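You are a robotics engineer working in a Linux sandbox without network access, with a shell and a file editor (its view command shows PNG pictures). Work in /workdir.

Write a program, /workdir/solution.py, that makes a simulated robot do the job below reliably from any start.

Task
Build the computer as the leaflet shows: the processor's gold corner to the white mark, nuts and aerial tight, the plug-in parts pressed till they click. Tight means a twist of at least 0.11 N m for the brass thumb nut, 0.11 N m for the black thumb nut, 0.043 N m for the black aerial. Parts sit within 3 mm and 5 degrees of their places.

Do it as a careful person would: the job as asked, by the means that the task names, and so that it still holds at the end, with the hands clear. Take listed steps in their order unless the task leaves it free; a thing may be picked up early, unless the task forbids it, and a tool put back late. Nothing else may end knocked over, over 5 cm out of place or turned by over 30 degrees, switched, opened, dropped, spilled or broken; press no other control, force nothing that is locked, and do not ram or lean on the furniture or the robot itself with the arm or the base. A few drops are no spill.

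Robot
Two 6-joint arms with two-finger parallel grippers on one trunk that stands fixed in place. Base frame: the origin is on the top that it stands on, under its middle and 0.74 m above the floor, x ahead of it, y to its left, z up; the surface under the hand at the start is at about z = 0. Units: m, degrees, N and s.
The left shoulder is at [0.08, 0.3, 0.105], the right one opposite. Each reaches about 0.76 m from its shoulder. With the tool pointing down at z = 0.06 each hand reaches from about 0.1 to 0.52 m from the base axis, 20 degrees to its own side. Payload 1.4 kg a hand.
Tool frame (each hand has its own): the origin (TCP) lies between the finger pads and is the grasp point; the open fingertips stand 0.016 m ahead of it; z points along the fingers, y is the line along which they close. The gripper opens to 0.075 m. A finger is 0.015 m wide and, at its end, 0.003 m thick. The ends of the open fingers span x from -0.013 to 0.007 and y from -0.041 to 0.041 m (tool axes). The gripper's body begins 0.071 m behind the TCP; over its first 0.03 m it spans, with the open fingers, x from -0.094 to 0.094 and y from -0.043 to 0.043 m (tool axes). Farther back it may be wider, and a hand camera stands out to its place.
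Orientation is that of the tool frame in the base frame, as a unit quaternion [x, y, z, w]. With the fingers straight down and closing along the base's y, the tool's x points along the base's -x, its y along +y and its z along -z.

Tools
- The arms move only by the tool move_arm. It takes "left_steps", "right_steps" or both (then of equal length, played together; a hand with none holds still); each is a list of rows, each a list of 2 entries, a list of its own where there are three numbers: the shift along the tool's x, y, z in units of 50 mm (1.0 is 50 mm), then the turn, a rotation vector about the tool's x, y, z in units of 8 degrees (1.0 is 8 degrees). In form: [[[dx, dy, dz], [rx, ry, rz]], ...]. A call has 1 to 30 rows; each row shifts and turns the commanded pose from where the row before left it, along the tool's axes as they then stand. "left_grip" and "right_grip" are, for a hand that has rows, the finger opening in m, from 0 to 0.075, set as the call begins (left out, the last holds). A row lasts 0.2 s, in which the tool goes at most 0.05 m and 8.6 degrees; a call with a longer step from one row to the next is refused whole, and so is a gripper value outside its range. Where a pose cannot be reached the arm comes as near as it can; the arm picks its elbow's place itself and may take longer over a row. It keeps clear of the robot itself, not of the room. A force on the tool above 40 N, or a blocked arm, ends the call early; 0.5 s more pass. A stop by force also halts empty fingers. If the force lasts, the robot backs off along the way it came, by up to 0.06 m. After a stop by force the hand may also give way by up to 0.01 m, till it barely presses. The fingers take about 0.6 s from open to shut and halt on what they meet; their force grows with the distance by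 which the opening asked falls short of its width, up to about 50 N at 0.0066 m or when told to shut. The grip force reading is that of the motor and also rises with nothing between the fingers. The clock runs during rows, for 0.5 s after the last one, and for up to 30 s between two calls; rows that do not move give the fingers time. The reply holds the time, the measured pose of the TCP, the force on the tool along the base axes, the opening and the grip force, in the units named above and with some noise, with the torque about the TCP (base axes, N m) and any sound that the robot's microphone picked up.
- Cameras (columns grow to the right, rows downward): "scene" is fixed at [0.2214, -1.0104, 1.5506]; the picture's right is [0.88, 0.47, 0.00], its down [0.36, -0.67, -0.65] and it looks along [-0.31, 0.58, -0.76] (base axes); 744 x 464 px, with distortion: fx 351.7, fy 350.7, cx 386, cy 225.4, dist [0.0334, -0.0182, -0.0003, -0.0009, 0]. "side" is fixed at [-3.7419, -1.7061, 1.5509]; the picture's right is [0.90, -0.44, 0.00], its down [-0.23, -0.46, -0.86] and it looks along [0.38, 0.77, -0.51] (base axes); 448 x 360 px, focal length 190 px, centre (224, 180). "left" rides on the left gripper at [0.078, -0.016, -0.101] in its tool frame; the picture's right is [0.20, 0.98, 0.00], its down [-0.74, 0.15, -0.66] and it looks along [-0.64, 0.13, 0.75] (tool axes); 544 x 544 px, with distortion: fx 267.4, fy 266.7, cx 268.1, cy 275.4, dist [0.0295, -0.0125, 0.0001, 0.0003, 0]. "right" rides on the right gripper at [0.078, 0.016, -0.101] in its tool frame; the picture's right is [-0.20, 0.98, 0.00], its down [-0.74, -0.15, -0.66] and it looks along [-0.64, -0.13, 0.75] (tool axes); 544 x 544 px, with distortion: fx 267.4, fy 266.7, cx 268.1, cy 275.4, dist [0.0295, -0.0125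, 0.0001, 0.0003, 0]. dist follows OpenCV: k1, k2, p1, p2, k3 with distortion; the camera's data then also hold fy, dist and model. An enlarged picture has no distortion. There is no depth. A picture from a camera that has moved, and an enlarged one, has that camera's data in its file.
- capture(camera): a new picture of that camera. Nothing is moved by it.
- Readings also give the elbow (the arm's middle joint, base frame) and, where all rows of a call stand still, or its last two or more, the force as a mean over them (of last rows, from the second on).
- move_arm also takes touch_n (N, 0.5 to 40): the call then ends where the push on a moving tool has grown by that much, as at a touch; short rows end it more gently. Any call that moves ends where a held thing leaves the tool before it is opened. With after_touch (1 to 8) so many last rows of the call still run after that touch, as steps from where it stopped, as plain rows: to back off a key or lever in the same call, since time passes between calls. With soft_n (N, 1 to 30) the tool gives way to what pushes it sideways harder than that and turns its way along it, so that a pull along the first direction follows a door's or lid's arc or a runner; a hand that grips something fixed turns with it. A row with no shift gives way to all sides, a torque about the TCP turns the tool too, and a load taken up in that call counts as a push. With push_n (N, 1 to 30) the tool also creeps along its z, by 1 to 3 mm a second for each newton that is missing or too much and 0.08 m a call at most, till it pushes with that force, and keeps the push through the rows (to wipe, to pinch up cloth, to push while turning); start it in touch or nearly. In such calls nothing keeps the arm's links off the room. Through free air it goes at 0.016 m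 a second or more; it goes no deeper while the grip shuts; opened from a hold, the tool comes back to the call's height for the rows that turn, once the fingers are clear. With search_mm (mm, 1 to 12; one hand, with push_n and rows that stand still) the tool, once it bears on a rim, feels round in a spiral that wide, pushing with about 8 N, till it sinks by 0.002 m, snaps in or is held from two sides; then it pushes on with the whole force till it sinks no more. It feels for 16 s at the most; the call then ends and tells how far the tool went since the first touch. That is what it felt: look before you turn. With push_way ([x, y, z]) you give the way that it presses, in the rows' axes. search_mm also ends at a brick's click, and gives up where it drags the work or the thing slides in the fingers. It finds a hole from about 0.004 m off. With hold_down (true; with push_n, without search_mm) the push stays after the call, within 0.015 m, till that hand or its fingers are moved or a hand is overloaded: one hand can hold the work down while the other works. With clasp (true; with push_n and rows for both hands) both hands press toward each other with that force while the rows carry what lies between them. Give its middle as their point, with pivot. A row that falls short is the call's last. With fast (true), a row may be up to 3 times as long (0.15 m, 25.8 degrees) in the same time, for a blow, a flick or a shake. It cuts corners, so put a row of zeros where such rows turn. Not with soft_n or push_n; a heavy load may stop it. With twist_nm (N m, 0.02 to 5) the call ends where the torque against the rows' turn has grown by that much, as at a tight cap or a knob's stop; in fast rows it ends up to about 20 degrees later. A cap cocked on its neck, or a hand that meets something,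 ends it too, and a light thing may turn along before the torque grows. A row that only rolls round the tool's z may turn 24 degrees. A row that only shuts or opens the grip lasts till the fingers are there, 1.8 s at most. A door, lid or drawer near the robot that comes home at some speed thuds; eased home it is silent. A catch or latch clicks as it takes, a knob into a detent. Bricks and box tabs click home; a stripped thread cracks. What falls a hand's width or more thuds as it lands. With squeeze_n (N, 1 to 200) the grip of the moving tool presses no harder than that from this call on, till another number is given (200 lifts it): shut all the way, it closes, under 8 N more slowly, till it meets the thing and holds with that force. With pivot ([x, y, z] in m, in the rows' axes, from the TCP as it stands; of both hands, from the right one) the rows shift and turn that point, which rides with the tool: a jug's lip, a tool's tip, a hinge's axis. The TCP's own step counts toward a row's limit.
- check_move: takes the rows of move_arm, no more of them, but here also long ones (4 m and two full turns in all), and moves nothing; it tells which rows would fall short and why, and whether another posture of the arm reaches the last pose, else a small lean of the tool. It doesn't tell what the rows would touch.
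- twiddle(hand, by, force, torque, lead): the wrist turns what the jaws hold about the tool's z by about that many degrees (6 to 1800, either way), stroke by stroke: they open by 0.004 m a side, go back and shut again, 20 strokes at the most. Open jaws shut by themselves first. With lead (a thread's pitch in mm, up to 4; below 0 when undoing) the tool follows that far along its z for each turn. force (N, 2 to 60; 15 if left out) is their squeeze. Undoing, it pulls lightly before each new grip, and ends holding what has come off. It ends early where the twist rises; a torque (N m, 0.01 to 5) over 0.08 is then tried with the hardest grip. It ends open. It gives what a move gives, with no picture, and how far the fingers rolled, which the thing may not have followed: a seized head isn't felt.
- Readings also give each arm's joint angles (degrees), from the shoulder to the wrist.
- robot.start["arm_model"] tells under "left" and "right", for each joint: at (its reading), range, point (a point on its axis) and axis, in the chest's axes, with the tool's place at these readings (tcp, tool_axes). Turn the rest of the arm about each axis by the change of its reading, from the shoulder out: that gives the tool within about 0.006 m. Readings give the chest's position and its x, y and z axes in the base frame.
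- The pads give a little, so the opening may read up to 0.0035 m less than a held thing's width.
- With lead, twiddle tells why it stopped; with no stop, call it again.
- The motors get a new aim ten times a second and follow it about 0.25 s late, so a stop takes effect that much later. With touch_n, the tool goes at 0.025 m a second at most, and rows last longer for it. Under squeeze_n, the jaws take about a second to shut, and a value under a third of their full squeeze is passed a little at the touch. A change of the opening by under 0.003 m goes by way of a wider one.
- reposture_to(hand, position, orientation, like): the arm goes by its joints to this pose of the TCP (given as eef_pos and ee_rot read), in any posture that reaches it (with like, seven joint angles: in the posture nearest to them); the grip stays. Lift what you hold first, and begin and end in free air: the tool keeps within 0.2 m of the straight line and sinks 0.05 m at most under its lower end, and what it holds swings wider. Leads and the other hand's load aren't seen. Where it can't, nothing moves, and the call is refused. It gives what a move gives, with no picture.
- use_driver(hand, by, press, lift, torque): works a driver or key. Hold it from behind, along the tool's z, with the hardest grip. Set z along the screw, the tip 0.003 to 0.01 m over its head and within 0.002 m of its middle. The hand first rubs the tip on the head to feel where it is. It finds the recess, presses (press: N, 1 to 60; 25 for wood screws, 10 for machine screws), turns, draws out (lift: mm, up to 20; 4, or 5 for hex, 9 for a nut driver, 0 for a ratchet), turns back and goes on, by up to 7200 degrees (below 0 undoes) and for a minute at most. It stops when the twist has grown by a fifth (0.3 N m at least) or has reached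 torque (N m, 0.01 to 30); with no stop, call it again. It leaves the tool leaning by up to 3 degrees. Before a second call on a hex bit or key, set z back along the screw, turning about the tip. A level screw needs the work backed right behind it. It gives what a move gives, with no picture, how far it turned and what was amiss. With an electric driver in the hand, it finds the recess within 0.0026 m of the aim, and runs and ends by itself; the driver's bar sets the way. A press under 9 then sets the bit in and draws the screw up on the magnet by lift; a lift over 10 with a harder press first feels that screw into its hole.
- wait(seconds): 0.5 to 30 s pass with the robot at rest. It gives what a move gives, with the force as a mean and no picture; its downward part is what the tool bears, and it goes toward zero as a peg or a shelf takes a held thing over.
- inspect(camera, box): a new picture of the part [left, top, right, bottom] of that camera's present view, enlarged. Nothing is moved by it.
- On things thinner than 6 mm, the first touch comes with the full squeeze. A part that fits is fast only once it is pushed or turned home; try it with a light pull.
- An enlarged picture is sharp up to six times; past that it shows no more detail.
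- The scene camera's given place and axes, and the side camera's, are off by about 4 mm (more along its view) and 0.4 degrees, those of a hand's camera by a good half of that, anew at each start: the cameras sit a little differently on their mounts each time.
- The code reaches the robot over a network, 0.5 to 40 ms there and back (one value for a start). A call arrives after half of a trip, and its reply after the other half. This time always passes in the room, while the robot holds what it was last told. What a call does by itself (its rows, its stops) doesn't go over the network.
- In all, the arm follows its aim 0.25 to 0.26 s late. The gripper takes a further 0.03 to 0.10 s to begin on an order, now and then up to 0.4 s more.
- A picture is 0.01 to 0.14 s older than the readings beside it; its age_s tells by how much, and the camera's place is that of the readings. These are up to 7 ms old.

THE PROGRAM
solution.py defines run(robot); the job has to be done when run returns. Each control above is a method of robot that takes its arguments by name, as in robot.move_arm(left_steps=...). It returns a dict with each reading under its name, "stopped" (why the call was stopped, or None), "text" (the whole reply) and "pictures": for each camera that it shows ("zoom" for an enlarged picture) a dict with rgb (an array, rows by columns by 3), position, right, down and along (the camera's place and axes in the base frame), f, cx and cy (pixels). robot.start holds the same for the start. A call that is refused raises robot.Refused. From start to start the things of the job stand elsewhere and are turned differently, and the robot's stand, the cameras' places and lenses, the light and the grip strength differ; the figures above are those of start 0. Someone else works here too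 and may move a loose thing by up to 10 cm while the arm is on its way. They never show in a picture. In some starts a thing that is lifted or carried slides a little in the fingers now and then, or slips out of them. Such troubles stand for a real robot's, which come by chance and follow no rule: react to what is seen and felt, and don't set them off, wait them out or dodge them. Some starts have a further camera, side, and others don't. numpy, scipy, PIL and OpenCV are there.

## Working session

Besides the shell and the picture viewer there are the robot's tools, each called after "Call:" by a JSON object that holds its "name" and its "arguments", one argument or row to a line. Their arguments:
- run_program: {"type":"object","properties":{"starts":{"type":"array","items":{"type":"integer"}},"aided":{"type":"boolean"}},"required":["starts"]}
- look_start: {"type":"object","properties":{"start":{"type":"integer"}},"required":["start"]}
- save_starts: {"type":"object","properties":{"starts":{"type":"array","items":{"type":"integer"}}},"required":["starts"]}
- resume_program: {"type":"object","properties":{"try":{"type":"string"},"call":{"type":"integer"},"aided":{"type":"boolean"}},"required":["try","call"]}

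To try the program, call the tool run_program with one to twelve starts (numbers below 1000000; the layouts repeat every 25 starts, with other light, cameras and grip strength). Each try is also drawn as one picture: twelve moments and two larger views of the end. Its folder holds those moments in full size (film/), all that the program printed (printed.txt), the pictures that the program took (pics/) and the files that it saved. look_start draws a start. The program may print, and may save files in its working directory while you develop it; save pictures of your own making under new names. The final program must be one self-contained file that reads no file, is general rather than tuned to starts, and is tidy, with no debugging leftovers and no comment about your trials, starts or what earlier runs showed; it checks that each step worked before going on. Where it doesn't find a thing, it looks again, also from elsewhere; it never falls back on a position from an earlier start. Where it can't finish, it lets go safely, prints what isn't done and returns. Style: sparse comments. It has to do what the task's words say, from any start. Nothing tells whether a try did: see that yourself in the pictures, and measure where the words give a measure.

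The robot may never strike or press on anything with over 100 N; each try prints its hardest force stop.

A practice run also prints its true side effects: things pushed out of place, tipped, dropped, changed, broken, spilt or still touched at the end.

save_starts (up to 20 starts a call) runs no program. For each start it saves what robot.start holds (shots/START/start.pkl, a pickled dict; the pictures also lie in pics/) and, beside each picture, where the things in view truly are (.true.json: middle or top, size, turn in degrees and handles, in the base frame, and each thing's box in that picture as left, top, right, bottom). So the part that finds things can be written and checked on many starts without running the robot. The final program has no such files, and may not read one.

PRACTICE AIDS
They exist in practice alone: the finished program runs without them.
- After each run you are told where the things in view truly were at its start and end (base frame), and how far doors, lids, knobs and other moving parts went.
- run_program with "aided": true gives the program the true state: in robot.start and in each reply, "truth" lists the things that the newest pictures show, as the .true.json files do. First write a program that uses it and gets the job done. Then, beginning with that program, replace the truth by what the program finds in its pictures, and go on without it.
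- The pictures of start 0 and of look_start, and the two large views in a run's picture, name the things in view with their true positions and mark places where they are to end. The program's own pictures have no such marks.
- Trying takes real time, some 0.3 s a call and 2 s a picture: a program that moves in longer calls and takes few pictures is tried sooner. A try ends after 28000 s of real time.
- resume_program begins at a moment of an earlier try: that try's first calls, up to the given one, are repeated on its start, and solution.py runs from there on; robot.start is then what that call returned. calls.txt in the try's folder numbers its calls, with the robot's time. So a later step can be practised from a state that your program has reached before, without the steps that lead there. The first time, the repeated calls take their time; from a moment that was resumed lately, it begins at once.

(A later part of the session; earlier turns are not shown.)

Call:
{"name": "run_program", "arguments": {
  "starts": [100,101,102,103,104,105,106,107,108,109,110,111],
  "aided": true
}}

```text
start 100: the program ran to its end; ended at 1295 s after 1086 calls; force stops 0; side effects: none; picture: runs/035_start100/film.png
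truly, at the start (base frame, m): main board middle [0.425, 0.275, 0.05], turned -89.0 degrees; processor middle [0.291, 0.465, 0.018], turned -21.0 degrees; heat sink middle [0.16, 0.122, 0.02], turned -23.0 degrees; memory stick middle [0.404, -0.196, 0.025], turned -93.0 degrees; disk drive middle [0.464, -0.304, 0.058], turned -93.0 degrees; memory stick middle [0.402, -0.232, 0.025], turned -93.0 degrees; disk drive middle [0.422, -0.301, 0.058], turned -93.0 degrees; cooling fan middle [0.246, 0.332, 0.008], turned -88.0 degrees; network card middle [0.374, -0.298, 0.039], turned -93.0 degrees; orange boot stick middle [0.336, -0.27, 0.034], turned -93.0 degrees; black aerial middle [0.333, -0.32, 0.058], turned -93.0 degrees; board rest middle [0.425, 0.275, 0.011], turned -89.0 degrees; parts stand middle [0.4, -0.262, 0.013], turned -93.0 degrees; pink block middle [0.291, 0.465, 0.008], turned -111.0 degrees; computer frame middle [0.35, 0.0, 0.016], turned -90.0 degrees; masking tape middle [0.66, 0.5, 0.013], turned -90.0 degrees
truly, at the end (base frame, m): main board middle [0.351, 0.054, 0.046], turned -90.0 degrees; heat sink middle [0.351, 0.083, 0.049], turned 90.0 degrees; brass thumb nut middle [0.273, 0.132, 0.027], turned 163.0 degrees; disk drive middle [0.464, -0.304, 0.058], turned -93.0 degrees; brass thumb nut middle [0.427, -0.022, 0.027], turned 166.0 degrees; black thumb nut middle [0.394, 0.082, 0.071], turned -179.0 degrees; disk drive middle [0.422, -0.301, 0.058], turned -93.0 degrees; cooling fan middle [0.246, 0.332, 0.008], turned -88.0 degrees; network card middle [0.374, -0.298, 0.039], turned -93.0 degrees; orange boot stick middle [0.336, -0.27, 0.034], turned -93.0 degrees; black aerial middle [0.333, -0.32, 0.058], turned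 -93.0 degrees; parts stand middle [0.4, -0.262, 0.013], turned -93.0 degrees; board rest middle [0.425, 0.275, 0.011], turned -89.0 degrees
Trying again, as there is nothing on the stud.
Trying again, as there is nothing on the stud.
Stopped, as there is nothing on the stud. Not done: far black nut, near black nut, tightening the far black nut, power supply, fan, first memory stick, second memory stick, first disk, second disk, network card, boot stick, aerial.

start 101: the program ran to its end; ended at 1622 s after 1127 calls; force stops 0; side effects: none; picture: runs/035_start101/film.png
truly, at the start (base frame, m): main board middle [0.415, 0.258, 0.05], turned -88.0 degrees; processor middle [0.356, 0.468, 0.018], turned 26.0 degrees; power supply middle [0.16, -0.19, 0.023], turned -22.0 degrees; memory stick middle [0.417, -0.219, 0.025], turned -85.0 degrees; disk drive middle [0.491, -0.317, 0.058], turned -85.0 degrees; black thumb nut middle [0.289, -0.416, 0.008], turned -112.0 degrees; memory stick middle [0.42, -0.255, 0.025], turned -85.0 degrees; disk drive middle [0.45, -0.32, 0.058], turned -85.0 degrees; cooling fan middle [0.231, 0.251, 0.008], turned -92.0 degrees; network card middle [0.402, -0.324, 0.039], turned -85.0 degrees; orange boot stick middle [0.36, -0.302, 0.034], turned -85.0 degrees; black aerial middle [0.364, -0.352, 0.058], turned -85.0 degrees; board rest middle [0.415, 0.258, 0.011], turned -88.0 degrees; parts stand middle [0.422, -0.285, 0.013], turned -85.0 degrees; pink block middle [0.356, 0.468, 0.008], turned -64.0 degrees; computer frame middle [0.35, 0.0, 0.016], turned -90.0 degrees
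truly, at the end (base frame, m): main board middle [0.35, 0.055, 0.046], turned -90.0 degrees; heat sink middle [0.35, 0.084, 0.048], turned -91.0 degrees; power supply middle [0.391, -0.098, 0.032], turned -90.0 degrees; brass thumb nut middle [0.273, 0.132, 0.027], turned -117.0 degrees; black thumb nut middle [0.307, 0.083, 0.068], turned -156.0 degrees; disk drive middle [0.27, -0.098, 0.059], turned -90.0 degrees; brass thumb nut middle [0.427, -0.022, 0.027], turned 48.0 degrees; black thumb nut middle [0.393, 0.083, 0.068], turned -160.0 degrees; cooling fan middle [0.35, 0.084, 0.069], turned 0.0 degrees; orange boot stick middle [0.422, 0.085, 0.069], turned -89.0 degrees; black aerial middle [0.422, 0.053, 0.098], turned -41.0 degrees; pink block middle [0.356, 0.468, 0.008], turned -64.0 degrees; parts stand middle [0.42, -0.285, 0.013], turned -85.0 degrees; board rest middle [0.415, 0.261, 0.011], turned -88.0 degrees
Trying again, as the main board slipped out of the fingers.
The computer is built.

start 102: the program ran to its end; ended at 1736 s after 1243 calls; force stops 0; side effects: none; picture: runs/035_start102/film.png
truly, at the start (base frame, m): main board middle [0.393, 0.286, 0.05], turned -93.0 degrees; processor middle [0.443, 0.437, 0.018], turned 5.0 degrees; heat sink middle [0.227, 0.233, 0.02], turned -15.0 degrees; power supply middle [0.178, -0.188, 0.023], turned -5.0 degrees; black thumb nut middle [0.275, -0.351, 0.008], turned -74.0 degrees; memory stick middle [0.418, -0.238, 0.025], turned -94.0 degrees; disk drive middle [0.478, -0.346, 0.058], turned -94.0 degrees; brass thumb nut middle [0.325, -0.46, 0.008], turned -90.0 degrees; black thumb nut middle [0.373, -0.434, 0.008], turned -84.0 degrees; memory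 stick middle [0.416, -0.274, 0.025], turned -94.0 degrees; disk drive middle [0.436, -0.343, 0.058], turned -94.0 degrees; cooling fan middle [0.203, 0.39, 0.008], turned -98.0 degrees; network card middle [0.388, -0.339, 0.039], turned -94.0 degrees; orange boot stick middle [0.35, -0.311, 0.034], turned -94.0 degrees; black aerial middle [0.347, -0.361, 0.058], turned -94.0 degrees; parts stand middle [0.414, -0.303, 0.013], turned -94.0 degrees
truly, at the end (base frame, m): main board middle [0.35, 0.056, 0.046], turned -90.0 degrees; heat sink middle [0.35, 0.084, 0.048], turned 90.0 degrees; power supply middle [0.392, -0.098, 0.032], turned -90.0 degrees; brass thumb nut middle [0.427, -0.022, 0.027], turned -73.0 degrees; black thumb nut middle [0.307, 0.084, 0.068], turned -2.0 degrees; disk drive middle [0.27, -0.098, 0.059], turned -90.0 degrees; brass thumb nut middle [0.273, 0.132, 0.027], turned -77.0 degrees; black thumb nut middle [0.393, 0.084, 0.068], turned -146.0 degrees; cooling fan middle [0.35, 0.084, 0.069], turned -90.0 degrees; network card middle [0.267, 0.063, 0.051], turned -90.0 degrees; orange boot stick middle [0.422, 0.086, 0.07], turned -89.0 degrees; black aerial middle [0.422, 0.054, 0.098], turned 19.0 degrees; board rest middle [0.393, 0.286, 0.011], turned -93.0 degrees; pink block middle [0.443, 0.437, 0.008], turned -85.0 degrees; parts stand middle [0.413, -0.304, 0.013], turned -94.0 degrees
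Trying again, as the processor does not sit right.
Trying again, as the processor does not sit right.
The computer is built.

start 103: the program ran to its end; ended at 1880 s after 1494 calls; force stops 0; side effects: none; picture: runs/035_start103/film.png
truly, at the start (base frame, m): main board middle [0.428, 0.267, 0.05], turned -85.0 degrees; processor middle [0.385, 0.468, 0.018], turned -3.0 degrees; heat sink middle [0.142, 0.14, 0.02], turned -19.0 degrees; power supply middle [0.243, -0.234, 0.023], turned 8.0 degrees; memory stick middle [0.409, -0.223, 0.025], turned -83.0 degrees; disk drive middle [0.488, -0.318, 0.058], turned -83.0 degrees; black thumb nut middle [0.288, -0.437, 0.008], turned -74.0 degrees; memory stick middle [0.414, -0.259, 0.025], turned -83.0 degrees; disk drive middle [0.446, -0.323, 0.058], turned -83.0 degrees; cooling fan middle [0.305, 0.411, 0.008], turned -74.0 degrees; network card middle [0.399, -0.328, 0.039], turned -83.0 degrees; orange boot stick middle [0.356, -0.309, 0.034], turned -83.0 degrees; black aerial middle [0.362, -0.358, 0.058], turned -83.0 degrees; board rest middle [0.428, 0.267, 0.011], turned -85.0 degrees; parts stand middle [0.418, -0.288, 0.013], turned -83.0 degrees; pink block middle [0.385, 0.468, 0.008], turned -93.0 degrees
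truly, at the end (base frame, m): main board middle [0.351, 0.056, 0.046], turned -90.0 degrees; heat sink middle [0.351, 0.084, 0.048], turned 89.0 degrees; power supply middle [0.391, -0.099, 0.032], turned -90.0 degrees; brass thumb nut middle [0.427, -0.022, 0.027], turned 141.0 degrees; black thumb nut middle [0.307, 0.084, 0.068], turned -64.0 degrees; disk drive middle [0.27, -0.098, 0.059], turned -90.0 degrees; brass thumb nut middle [0.273, 0.132, 0.027], turned -110.0 degrees; black thumb nut middle [0.393, 0.084, 0.068], turned -124.0 degrees; disk drive middle [0.308, -0.098, 0.059], turned -90.0 degrees; cooling fan middle [0.351, 0.084, 0.069], turned -90.0 degrees; network card middle [0.268, 0.062, 0.051], turned -90.0 degrees; orange boot stick middle [0.423, 0.085, 0.069], turned -89.0 degrees; black aerial middle [0.423, 0.054, 0.098], turned -41.0 degrees; pink block middle [0.385, 0.468, 0.008], turned -93.0 degrees; parts stand middle [0.414, -0.288, 0.013], turned -83.0 degrees; board rest middle [0.428, 0.267, 0.011], turned -85.0 degrees
Trying again, as something is in the way at the brass nut.
Trying again, as the processor does not sit right.
Trying again, as the processor does not sit right.
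The computer is built.

start 104: the program ran to its end; ended at 2038 s after 1600 calls; force stops 0; side effects: none; picture: runs/035_start104/film.png
truly, at the start (base frame, m): main board middle [0.393, 0.271, 0.05], turned -90.0 degrees; processor middle [0.36, 0.431, 0.018], turned 35.0 degrees; heat sink middle [0.197, 0.247, 0.02], turned 28.0 degrees; power supply middle [0.159, -0.134, 0.023], turned -29.0 degrees; black thumb nut middle [0.291, -0.352, 0.008], turned -86.0 degrees; memory stick middle [0.422, -0.216, 0.025], turned -93.0 degrees; disk drive middle [0.483, -0.323, 0.058], turned -93.0 degrees; black thumb nut middle [0.387, -0.445, 0.008], turned -111.0 degrees; memory stick middle [0.42, -0.252, 0.025], turned -93.0 degrees; disk drive middle [0.441, -0.321, 0.058], turned -93.0 degrees; network card middle [0.393, -0.317, 0.039], turned -93.0 degrees; orange boot stick middle [0.354, -0.29, 0.034], turned -93.0 degrees; black aerial middle [0.352, -0.34, 0.058], turned -93.0 degrees; board rest middle [0.393, 0.271, 0.011], turned -90.0 degrees; parts stand middle [0.419, -0.282, 0.013], turned -93.0 degrees; pink block middle [0.36, 0.431, 0.008], turned -55.0 degrees
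truly, at the end (base frame, m): main board middle [0.351, 0.055, 0.046], turned -90.0 degrees; heat sink middle [0.351, 0.084, 0.048], turned 89.0 degrees; power supply middle [0.392, -0.099, 0.032], turned -90.0 degrees; brass thumb nut middle [0.427, -0.022, 0.027], turned 35.0 degrees; black thumb nut middle [0.308, 0.083, 0.068], turned -33.0 degrees; memory stick middle [0.355, 0.025, 0.037], turned -90.0 degrees; disk drive middle [0.475, -0.326, 0.058], turned -93.0 degrees; brass thumb nut middle [0.273, 0.132, 0.027], turned 70.0 degrees; black thumb nut middle [0.394, 0.083, 0.068], turned -115.0 degrees; memory stick middle [0.355, 0.0, 0.037], turned -90.0 degrees; disk drive middle [0.459, -0.328, 0.058], turned -93.0 degrees; cooling fan middle [0.351, 0.084, 0.069], turned 180.0 degrees; network card middle [0.382, -0.322, 0.039], turned -93.0 degrees; orange boot stick middle [0.347, -0.294, 0.034], turned -93.0 degrees; black aerial middle [0.345, -0.336, 0.058], turned -89.0 degrees; pink block middle [0.359, 0.431, 0.008], turned -55.0 degrees
Trying again, as something is in the way at the disk.
Trying again, as the disk does not go in.
Stopped, as the disk does not go in. Not done: first disk, second disk, network card, boot stick, aerial.

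start 105: the program ran to its end; ended at 1527 s after 1082 calls; force stops 0; side effects: none; picture: runs/035_start105/film.png
truly, at the start (base frame, m): main board middle [0.437, 0.279, 0.05], turned -88.0 degrees; processor middle [0.305, 0.458, 0.018], turned 0.0 degrees; heat sink middle [0.139, 0.171, 0.02], turned 2.0 degrees; power supply middle [0.158, -0.193, 0.023], turned 35.0 degrees; memory stick middle [0.395, -0.214, 0.025], turned -78.0 degrees; disk drive middle [0.481, -0.302, 0.058], turned -78.0 degrees; black thumb nut middle [0.292, -0.443, 0.008], turned -82.0 degrees; memory stick middle [0.402, -0.249, 0.025], turned -78.0 degrees; disk drive middle [0.44, -0.311, 0.058], turned -78.0 degrees; cooling fan middle [0.255, 0.347, 0.008], turned -65.0 degrees; network card middle [0.393, -0.319, 0.039], turned -78.0 degrees; orange boot stick middle [0.348, -0.303, 0.034], turned -78.0 degrees; black aerial middle [0.359, -0.352, 0.058], turned -78.0 degrees; parts stand middle [0.409, -0.278, 0.013], turned -78.0 degrees; pink block middle [0.305, 0.458, 0.008], turned -90.0 degrees; computer frame middle [0.35, 0.0, 0.016], turned -90.0 degrees
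truly, at the end (base frame, m): main board middle [0.349, 0.055, 0.046], turned -90.0 degrees; heat sink middle [0.35, 0.084, 0.048], turned 90.0 degrees; power supply middle [0.392, -0.098, 0.032], turned -90.0 degrees; brass thumb nut middle [0.427, -0.022, 0.027], turned 64.0 degrees; black thumb nut middle [0.306, 0.083, 0.068], turned -27.0 degrees; disk drive middle [0.27, -0.098, 0.059], turned -90.0 degrees; brass thumb nut middle [0.273, 0.132, 0.027], turned 89.0 degrees; black thumb nut middle [0.392, 0.084, 0.068], turned -127.0 degrees; disk drive middle [0.308, -0.098, 0.059], turned -90.0 degrees; cooling fan middle [0.35, 0.084, 0.069], turned -90.0 degrees; network card middle [0.267, 0.062, 0.051], turned -90.0 degrees; orange boot stick middle [0.421, 0.086, 0.07], turned -90.0 degrees; black aerial middle [0.421, 0.054, 0.098], turned 35.0 degrees; pink block middle [0.305, 0.458, 0.008], turned -90.0 degrees; parts stand middle [0.406, -0.278, 0.013], turned -78.0 degrees; board rest middle [0.437, 0.279, 0.011], turned -88.0 degrees
The computer is built.

start 106: the program ran to its end; ended at 1548 s after 1082 calls; force stops 0; side effects: none; picture: runs/035_start106/film.png
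truly, at the start (base frame, m): main board middle [0.403, 0.266, 0.05], turned -95.0 degrees; processor middle [0.451, 0.421, 0.018], turned -32.0 degrees; heat sink middle [0.201, 0.226, 0.02], turned 22.0 degrees; power supply middle [0.154, -0.232, 0.023], turned -9.0 degrees; memory stick middle [0.409, -0.212, 0.025], turned -85.0 degrees; disk drive middle [0.484, -0.309, 0.058], turned -85.0 degrees; memory stick middle [0.412, -0.248, 0.025], turned -85.0 degrees; disk drive middle [0.443, -0.313, 0.058], turned -85.0 degrees; cooling fan middle [0.182, 0.363, 0.008], turned -99.0 degrees; network card middle [0.395, -0.317, 0.039], turned -85.0 degrees; orange boot stick middle [0.353, -0.296, 0.034], turned -85.0 degrees; black aerial middle [0.357, -0.345, 0.058], turned -85.0 degrees; board rest middle [0.403, 0.266, 0.011], turned -95.0 degrees; parts stand middle [0.415, -0.278, 0.013], turned -85.0 degrees; pink block middle [0.451, 0.421, 0.008], turned -122.0 degrees; leaflet middle [0.648, 0.104, 0.133], turned -94.0 degrees
truly, at the end (base frame, m): main board middle [0.35, 0.055, 0.046], turned -90.0 degrees; heat sink middle [0.351, 0.083, 0.048], turned 89.0 degrees; power supply middle [0.393, -0.097, 0.032], turned -90.0 degrees; brass thumb nut middle [0.273, 0.132, 0.027], turned -147.0 degrees; black thumb nut middle [0.307, 0.083, 0.068], turned -150.0 degrees; memory stick middle [0.411, -0.213, 0.025], turned -85.0 degrees; disk drive middle [0.485, -0.31, 0.058], turned -85.0 degrees; brass thumb nut middle [0.427, -0.022, 0.027], turned -115.0 degrees; black thumb nut middle [0.393, 0.083, 0.068], turned -165.0 degrees; memory stick middle [0.414, -0.249, 0.025], turned -85.0 degrees; disk drive middle [0.444, -0.314, 0.058],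 turned -85.0 degrees; cooling fan middle [0.351, 0.083, 0.069], turned 180.0 degrees; network card middle [0.396, -0.317, 0.039], turned -85.0 degrees; orange boot stick middle [0.354, -0.296, 0.034], turned -85.0 degrees; black aerial middle [0.358, -0.346, 0.058], turned -85.0 degrees; pink block middle [0.451, 0.421, 0.008], turned -122.0 degrees
Trying again, as the brass nut slipped out of the fingers.
Trying again, as the heat sink slipped out of the fingers.
Trying again, as something is in the way at the memory stick.
Trying again, as something is in the way at the memory stick.
Stopped, as something is in the way at the memory stick. Not done: first memory stick, second memory stick, first disk, second disk, network card, boot stick, aerial.

start 107: the program ran to its end; ended at 1633 s after 1177 calls; force stops 0; side effects: none; picture: runs/035_start107/film.png
truly, at the start (base frame, m): main board middle [0.397, 0.277, 0.05], turned -88.0 degrees; processor middle [0.429, 0.43, 0.018], turned 9.0 degrees; power supply middle [0.232, -0.231, 0.023], turned 6.0 degrees; memory stick middle [0.398, -0.232, 0.025], turned -73.0 degrees; disk drive middle [0.492, -0.311, 0.058], turned -73.0 degrees; black thumb nut middle [0.279, -0.398, 0.008], turned -110.0 degrees; memory stick middle [0.409, -0.266, 0.025], turned -73.0 degrees; disk drive middle [0.452, -0.324, 0.058], turned -73.0 degrees; network card middle [0.406, -0.337, 0.039], turned -73.0 degrees; orange boot stick middle [0.36, -0.325, 0.034], turned -73.0 degrees; black aerial middle [0.375, -0.373, 0.058], turned -73.0 degrees; board rest middle [0.397, 0.277, 0.011], turned -88.0 degrees; parts stand middle [0.418, -0.295, 0.013], turned -73.0 degrees; pink block middle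 [0.429, 0.43, 0.008], turned -81.0 degrees; leaflet middle [0.613, 0.07, 0.133], turned -88.0 degrees; computer frame middle [0.35, 0.0, 0.016], turned -90.0 degrees
truly, at the end (base frame, m): main board middle [0.35, 0.055, 0.046], turned -90.0 degrees; heat sink middle [0.351, 0.083, 0.048], turned 89.0 degrees; power supply middle [0.392, -0.099, 0.032], turned -90.0 degrees; brass thumb nut middle [0.273, 0.132, 0.027], turned -38.0 degrees; black thumb nut middle [0.307, 0.083, 0.068], turned 1.0 degrees; disk drive middle [0.27, -0.098, 0.059], turned -89.0 degrees; brass thumb nut middle [0.427, -0.022, 0.027], turned -169.0 degrees; black thumb nut middle [0.393, 0.083, 0.068], turned -177.0 degrees; disk drive middle [0.308, -0.098, 0.059], turned -90.0 degrees; cooling fan middle [0.351, 0.083, 0.069], turned 180.0 degrees; network card middle [0.268, 0.062, 0.051], turned -90.0 degrees; orange boot stick middle [0.423, 0.085, 0.069], turned -89.0 degrees; black aerial middle [0.422, 0.053, 0.098], turned 34.0 degrees; pink block middle [0.429, 0.43, 0.008], turned -81.0 degrees; board rest middle [0.397, 0.277, 0.011], turned -88.0 degrees; parts stand middle [0.415, -0.294, 0.013], turned -73.0 degrees
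The computer is built.

start 108: the program ran to its end; ended at 1812 s after 1362 calls; force stops 1, the hardest at 43 N; side effects: none; picture: runs/035_start108/film.png
truly, at the start (base frame, m): main board middle [0.426, 0.277, 0.05], turned -88.0 degrees; processor middle [0.312, 0.466, 0.018], turned -25.0 degrees; memory stick middle [0.41, -0.239, 0.025], turned -94.0 degrees; disk drive middle [0.469, -0.348, 0.058], turned -94.0 degrees; black thumb nut middle [0.344, -0.441, 0.008], turned -125.0 degrees; memory stick middle [0.408, -0.275, 0.025], turned -94.0 degrees; disk drive middle [0.427, -0.345, 0.058], turned -94.0 degrees; cooling fan middle [0.203, 0.393, 0.008], turned -69.0 degrees; network card middle [0.38, -0.341, 0.039], turned -94.0 degrees; orange boot stick middle [0.341, -0.313, 0.034], turned -94.0 degrees; black aerial middle [0.338, -0.363, 0.058], turned -94.0 degrees; parts stand middle [0.406, -0.305, 0.013], turned -94.0 degrees; board rest middle [0.426, 0.277, 0.011], turned -88.0 degrees; pink block middle [0.312, 0.466, 0.008], turned -115.0 degrees; computer frame middle [0.35, 0.0, 0.016], turned -90.0 degrees; leaflet middle [0.636, -0.08, 0.133], turned -89.0 degrees
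truly, at the end (base frame, m): main board middle [0.35, 0.055, 0.046], turned -90.0 degrees; heat sink middle [0.351, 0.083, 0.048], turned 89.0 degrees; power supply middle [0.391, -0.098, 0.032], turned -90.0 degrees; brass thumb nut middle [0.427, -0.022, 0.027], turned 46.0 degrees; black thumb nut middle [0.307, 0.083, 0.068], turned -89.0 degrees; disk drive middle [0.27, -0.098, 0.059], turned -90.0 degrees; brass thumb nut middle [0.273, 0.132, 0.027], turned -115.0 degrees; black thumb nut middle [0.393, 0.082, 0.068], turned 175.0 degrees; disk drive middle [0.308, -0.098, 0.059], turned -90.0 degrees; cooling fan middle [0.351, 0.083, 0.069], turned 0.0 degrees; network card middle [0.268, 0.062, 0.051], turned -90.0 degrees; orange boot stick middle [0.423, 0.084, 0.069], turned -90.0 degrees; black aerial middle [0.422, 0.052, 0.098], turned -56.0 degrees; pink block middle [0.312, 0.466, 0.008], turned -115.0 degrees; parts stand middle [0.405, -0.305, 0.013], turned -94.0 degrees; board rest middle [0.426, 0.277, 0.011], turned -88.0 degrees
Trying again, as the processor does not sit right.
Trying again, as the fingers missed the processor.
Trying again, as the left arm was stopped.
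The computer is built.

start 109: the program ran to its end; ended at 1764 s after 1257 calls; force stops 0; side effects: none; picture: runs/035_start109/film.png
truly, at the start (base frame, m): main board middle [0.401, 0.262, 0.05], turned -81.0 degrees; processor middle [0.246, 0.452, 0.018], turned -31.0 degrees; heat sink middle [0.212, 0.245, 0.02], turned -33.0 degrees; power supply middle [0.165, -0.131, 0.023], turned 4.0 degrees; memory stick middle [0.428, -0.226, 0.025], turned -95.0 degrees; disk drive middle [0.485, -0.335, 0.058], turned -95.0 degrees; brass thumb nut middle [0.357, -0.419, 0.008], turned -57.0 degrees; memory stick middle [0.425, -0.262, 0.025], turned -95.0 degrees; disk drive middle [0.443, -0.331, 0.058], turned -95.0 degrees; cooling fan middle [0.245, 0.36, 0.008], turned -83.0 degrees; network card middle [0.396, -0.326, 0.039], turned -95.0 degrees; orange boot stick middle [0.358, -0.298, 0.034], turned -95.0 degrees; black aerial middle [0.353, -0.348, 0.058], turned -95.0 degrees; parts stand middle [0.422, -0.291, 0.013], turned -95.0 degrees; pink block middle [0.246, 0.452, 0.008], turned -121.0 degrees; computer frame middle [0.35, 0.0, 0.016], turned -90.0 degrees
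truly, at the end (base frame, m): main board middle [0.349, 0.056, 0.046], turned -90.0 degrees; heat sink middle [0.35, 0.084, 0.048], turned 90.0 degrees; power supply middle [0.393, -0.099, 0.032], turned -90.0 degrees; brass thumb nut middle [0.427, -0.022, 0.027], turned -25.0 degrees; black thumb nut middle [0.306, 0.084, 0.068], turned -164.0 degrees; memory stick middle [0.353, 0.026, 0.037], turned -90.0 degrees; disk drive middle [0.27, -0.098, 0.059], turned -90.0 degrees; brass thumb nut middle [0.273, 0.132, 0.027], turned -4.0 degrees; black thumb nut middle [0.392, 0.084, 0.068], turned -170.0 degrees; memory stick middle [0.353, 0.001, 0.037], turned -90.0 degrees; disk drive middle [0.308, -0.098, 0.059], turned -90.0 degrees; cooling fan middle [0.35, 0.084, 0.069], turned -180.0 degrees; network card middle [0.267, 0.063, 0.051], turned -90.0 degrees; orange boot stick middle [0.421, 0.086, 0.069], turned -90.0 degrees; black aerial middle [0.421, 0.054, 0.098], turned -6.0 degrees; pink block middle [0.245, 0.452, 0.008], turned -121.0 degrees
Trying again, as the power supply slipped out of the fingers.
The computer is built.

start 110: the program ran to its end; ended at 1981 s after 1522 calls; force stops 1, the hardest at 40 N; side effects: none; picture: runs/035_start110/film.png
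truly, at the start (base frame, m): main board middle [0.416, 0.265, 0.05], turned -82.0 degrees; processor middle [0.386, 0.453, 0.018], turned 4.0 degrees; heat sink middle [0.168, 0.205, 0.02], turned 35.0 degrees; power supply middle [0.185, -0.174, 0.023], turned 1.0 degrees; memory stick middle [0.411, -0.258, 0.025], turned -93.0 degrees; disk drive middle [0.471, -0.365, 0.058], turned -93.0 degrees; black thumb nut middle [0.28, -0.376, 0.008], turned -100.0 degrees; memory stick middle [0.409, -0.294, 0.025], turned -93.0 degrees; disk drive middle [0.43, -0.363, 0.058], turned -93.0 degrees; cooling fan middle [0.208, 0.383, 0.008], turned -79.0 degrees; network card middle [0.382, -0.36, 0.039], turned -93.0 degrees; orange boot stick middle [0.343, -0.333, 0.034], turned -93.0 degrees; black aerial middle [0.34, -0.383, 0.058], turned -93.0 degrees; parts stand middle [0.407, -0.324, 0.013], turned -93.0 degrees; pink block middle [0.386, 0.453, 0.008], turned -86.0 degrees; computer frame middle [0.35, 0.0, 0.016], turned -90.0 degrees
truly, at the end (base frame, m): main board middle [0.35, 0.055, 0.046], turned -90.0 degrees; heat sink middle [0.35, 0.083, 0.048], turned 89.0 degrees; power supply middle [0.392, -0.098, 0.032], turned -90.0 degrees; brass thumb nut middle [0.427, -0.022, 0.027], turned 9.0 degrees; black thumb nut middle [0.307, 0.083, 0.068], turned -176.0 degrees; memory stick middle [0.354, 0.025, 0.037], turned -90.0 degrees; disk drive middle [0.27, -0.098, 0.059], turned -90.0 degrees; brass thumb nut middle [0.272, 0.132, 0.027], turned 83.0 degrees; black thumb nut middle [0.393, 0.083, 0.068], turned -62.0 degrees; memory stick middle [0.354, 0.0, 0.037], turned -90.0 degrees; disk drive middle [0.308, -0.098, 0.059], turned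 -90.0 degrees; cooling fan middle [0.35, 0.083, 0.069], turned 180.0 degrees; network card middle [0.378, -0.36, 0.039], turned -93.0 degrees; orange boot stick middle [0.336, -0.332, 0.034], turned -93.0 degrees; black aerial middle [0.337, -0.382, 0.058], turned -93.0 degrees; pink block middle [0.386, 0.453, 0.008], turned -86.0 degrees
Trying again, as the main board slipped out of the fingers.
Trying again, as the left arm was stopped.
Trying again, as something is in the way at the heat sink.
Trying again, as there is nothing on the stud.
Trying again, as something is in the way at the network card.
Trying again, as something is in the way at the network card.
Stopped, as something is in the way at the network card. Not done: network card, boot stick, aerial.

start 111: the program ran to its end; ended at 811 s after 558 calls; force stops 2, the hardest at 42 N; side effects: none; picture: runs/035_start111/film.png
truly, at the start (base frame, m): main board middle [0.416, 0.272, 0.05], turned -102.0 degrees; processor middle [0.351, 0.459, 0.018], turned 25.0 degrees; power supply middle [0.268, -0.234, 0.023], turned 19.0 degrees; memory stick middle [0.42, -0.187, 0.025], turned -91.0 degrees; disk drive middle [0.485, -0.292, 0.058], turned -91.0 degrees; memory stick middle [0.42, -0.223, 0.025], turned -91.0 degrees; disk drive middle [0.443, -0.291, 0.058], turned -91.0 degrees; cooling fan middle [0.251, 0.36, 0.008], turned -87.0 degrees; network card middle [0.396, -0.29, 0.039], turned -91.0 degrees; orange boot stick middle [0.356, -0.264, 0.034], turned -91.0 degrees; black aerial middle [0.355, -0.314, 0.058], turned -91.0 degrees; board rest middle [0.416, 0.272, 0.011], turned -102.0 degrees; parts stand middle [0.42, -0.253, 0.013], turned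 -91.0 degrees; pink block middle [0.351, 0.459, 0.008], turned -65.0 degrees; computer frame middle [0.35, 0.0, 0.016], turned -90.0 degrees; leaflet middle [0.658, -0.079, 0.133], turned -89.0 degrees
truly, at the end (base frame, m): main board middle [0.35, 0.055, 0.046], turned -90.0 degrees; processor middle [0.35, 0.083, 0.027], turned -90.0 degrees; heat sink middle [0.127, 0.196, 0.02], turned 8.0 degrees; power supply middle [0.268, -0.234, 0.023], turned 19.0 degrees; brass thumb nut middle [0.427, -0.022, 0.027], turned -115.0 degrees; memory stick middle [0.42, -0.187, 0.025], turned -91.0 degrees; disk drive middle [0.485, -0.292, 0.058], turned -91.0 degrees; brass thumb nut middle [0.273, 0.132, 0.027], turned -160.0 degrees; black thumb nut middle [0.256, -0.358, 0.008], turned -89.0 degrees; memory stick middle [0.42, -0.223, 0.025], turned -91.0 degrees; disk drive middle [0.443, -0.291, 0.058], turned -91.0 degrees; network card middle [0.396, -0.29, 0.039], turned -91.0 degrees; orange boot stick middle [0.356, -0.264, 0.034], turned -91.0 degrees; black aerial middle [0.355, -0.314, 0.058], turned -91.0 degrees; board rest middle [0.416, 0.272, 0.011], turned -102.0 degrees; parts stand middle [0.42, -0.253, 0.013], turned -91.0 degrees
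Trying again, as something is in the way at the heat sink.
Trying again, as the left arm was stopped.
Stopped, as the left arm was stopped. Not done: heat sink, far black nut, near black nut, tightening the far black nut, power supply, fan, first memory stick, second memory stick, first disk, second disk, network card, boot stick, aerial.
```

```bash
cd /workdir && dev/sm '035_*'
```

```text
035_start100 ['end', '1294.7'] braA:<56> braB:m<54> heasin:f farbla:R3<91>
035_start101 ['end', '1621.5'] maiboa:Rf! braA:<55> braB:<52> farbla:<64> neabla:<107> farbla:<87> firdis:SS netcar:SS aer:<1>
035_start102 ['end', '1736.1'] braA:<55> braB:<54> pro:RR farbla:<65> neabla:<107> farbla:<78> firdis:SS aer:<0>
035_start103 ['end', '1880.4'] braA:R<56> braB:<48> pro:RR farbla:m<69> neabla:<59> farbla:<82> aer:<0>
035_start104 ['end', '2038.4'] braA:<58> braB:<51> farbla:<76> neabla:<108> farbla:<87> firdis:m14R3ff
035_start105 ['end', '1527.1'] braA:<61> braB:<57> farbla:<69> neabla:<100> farbla:<84> powsup:SS aer:<0>
035_start106 ['end', '1548.4'] braA:<61> braB:m4Rf!<58> heasin:Rf! farbla:<77> neabla:<96> farbla:<88> firmem:R3
035_start107 ['end', '1633.4'] braA:<54> braB:<58> farbla:<74> neabla:<99> farbla:<96> aer:<0>
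035_start108 ['end', '1812.1'] braA:<51> braB:<52> pro:RR heasin:R farbla:<85> neabla:<98> farbla:<98> fan:m aer:<0>
035_start109 ['end', '1763.5'] braA:<57> braB:<51> farbla:<95> neabla:<84> farbla:<108> powsup:Rf! firmem:S aer:<0>
035_start110 ['end', '1981.1'] maiboa:Rf! braA:<56> braB:<57> heasin:RR farbla:R<72> neabla:<96> farbla:<97> powsup:m netcar:R3
035_start111 ['end', '810.9'] braA:<61> braB:m<62> heasin:R3f
```

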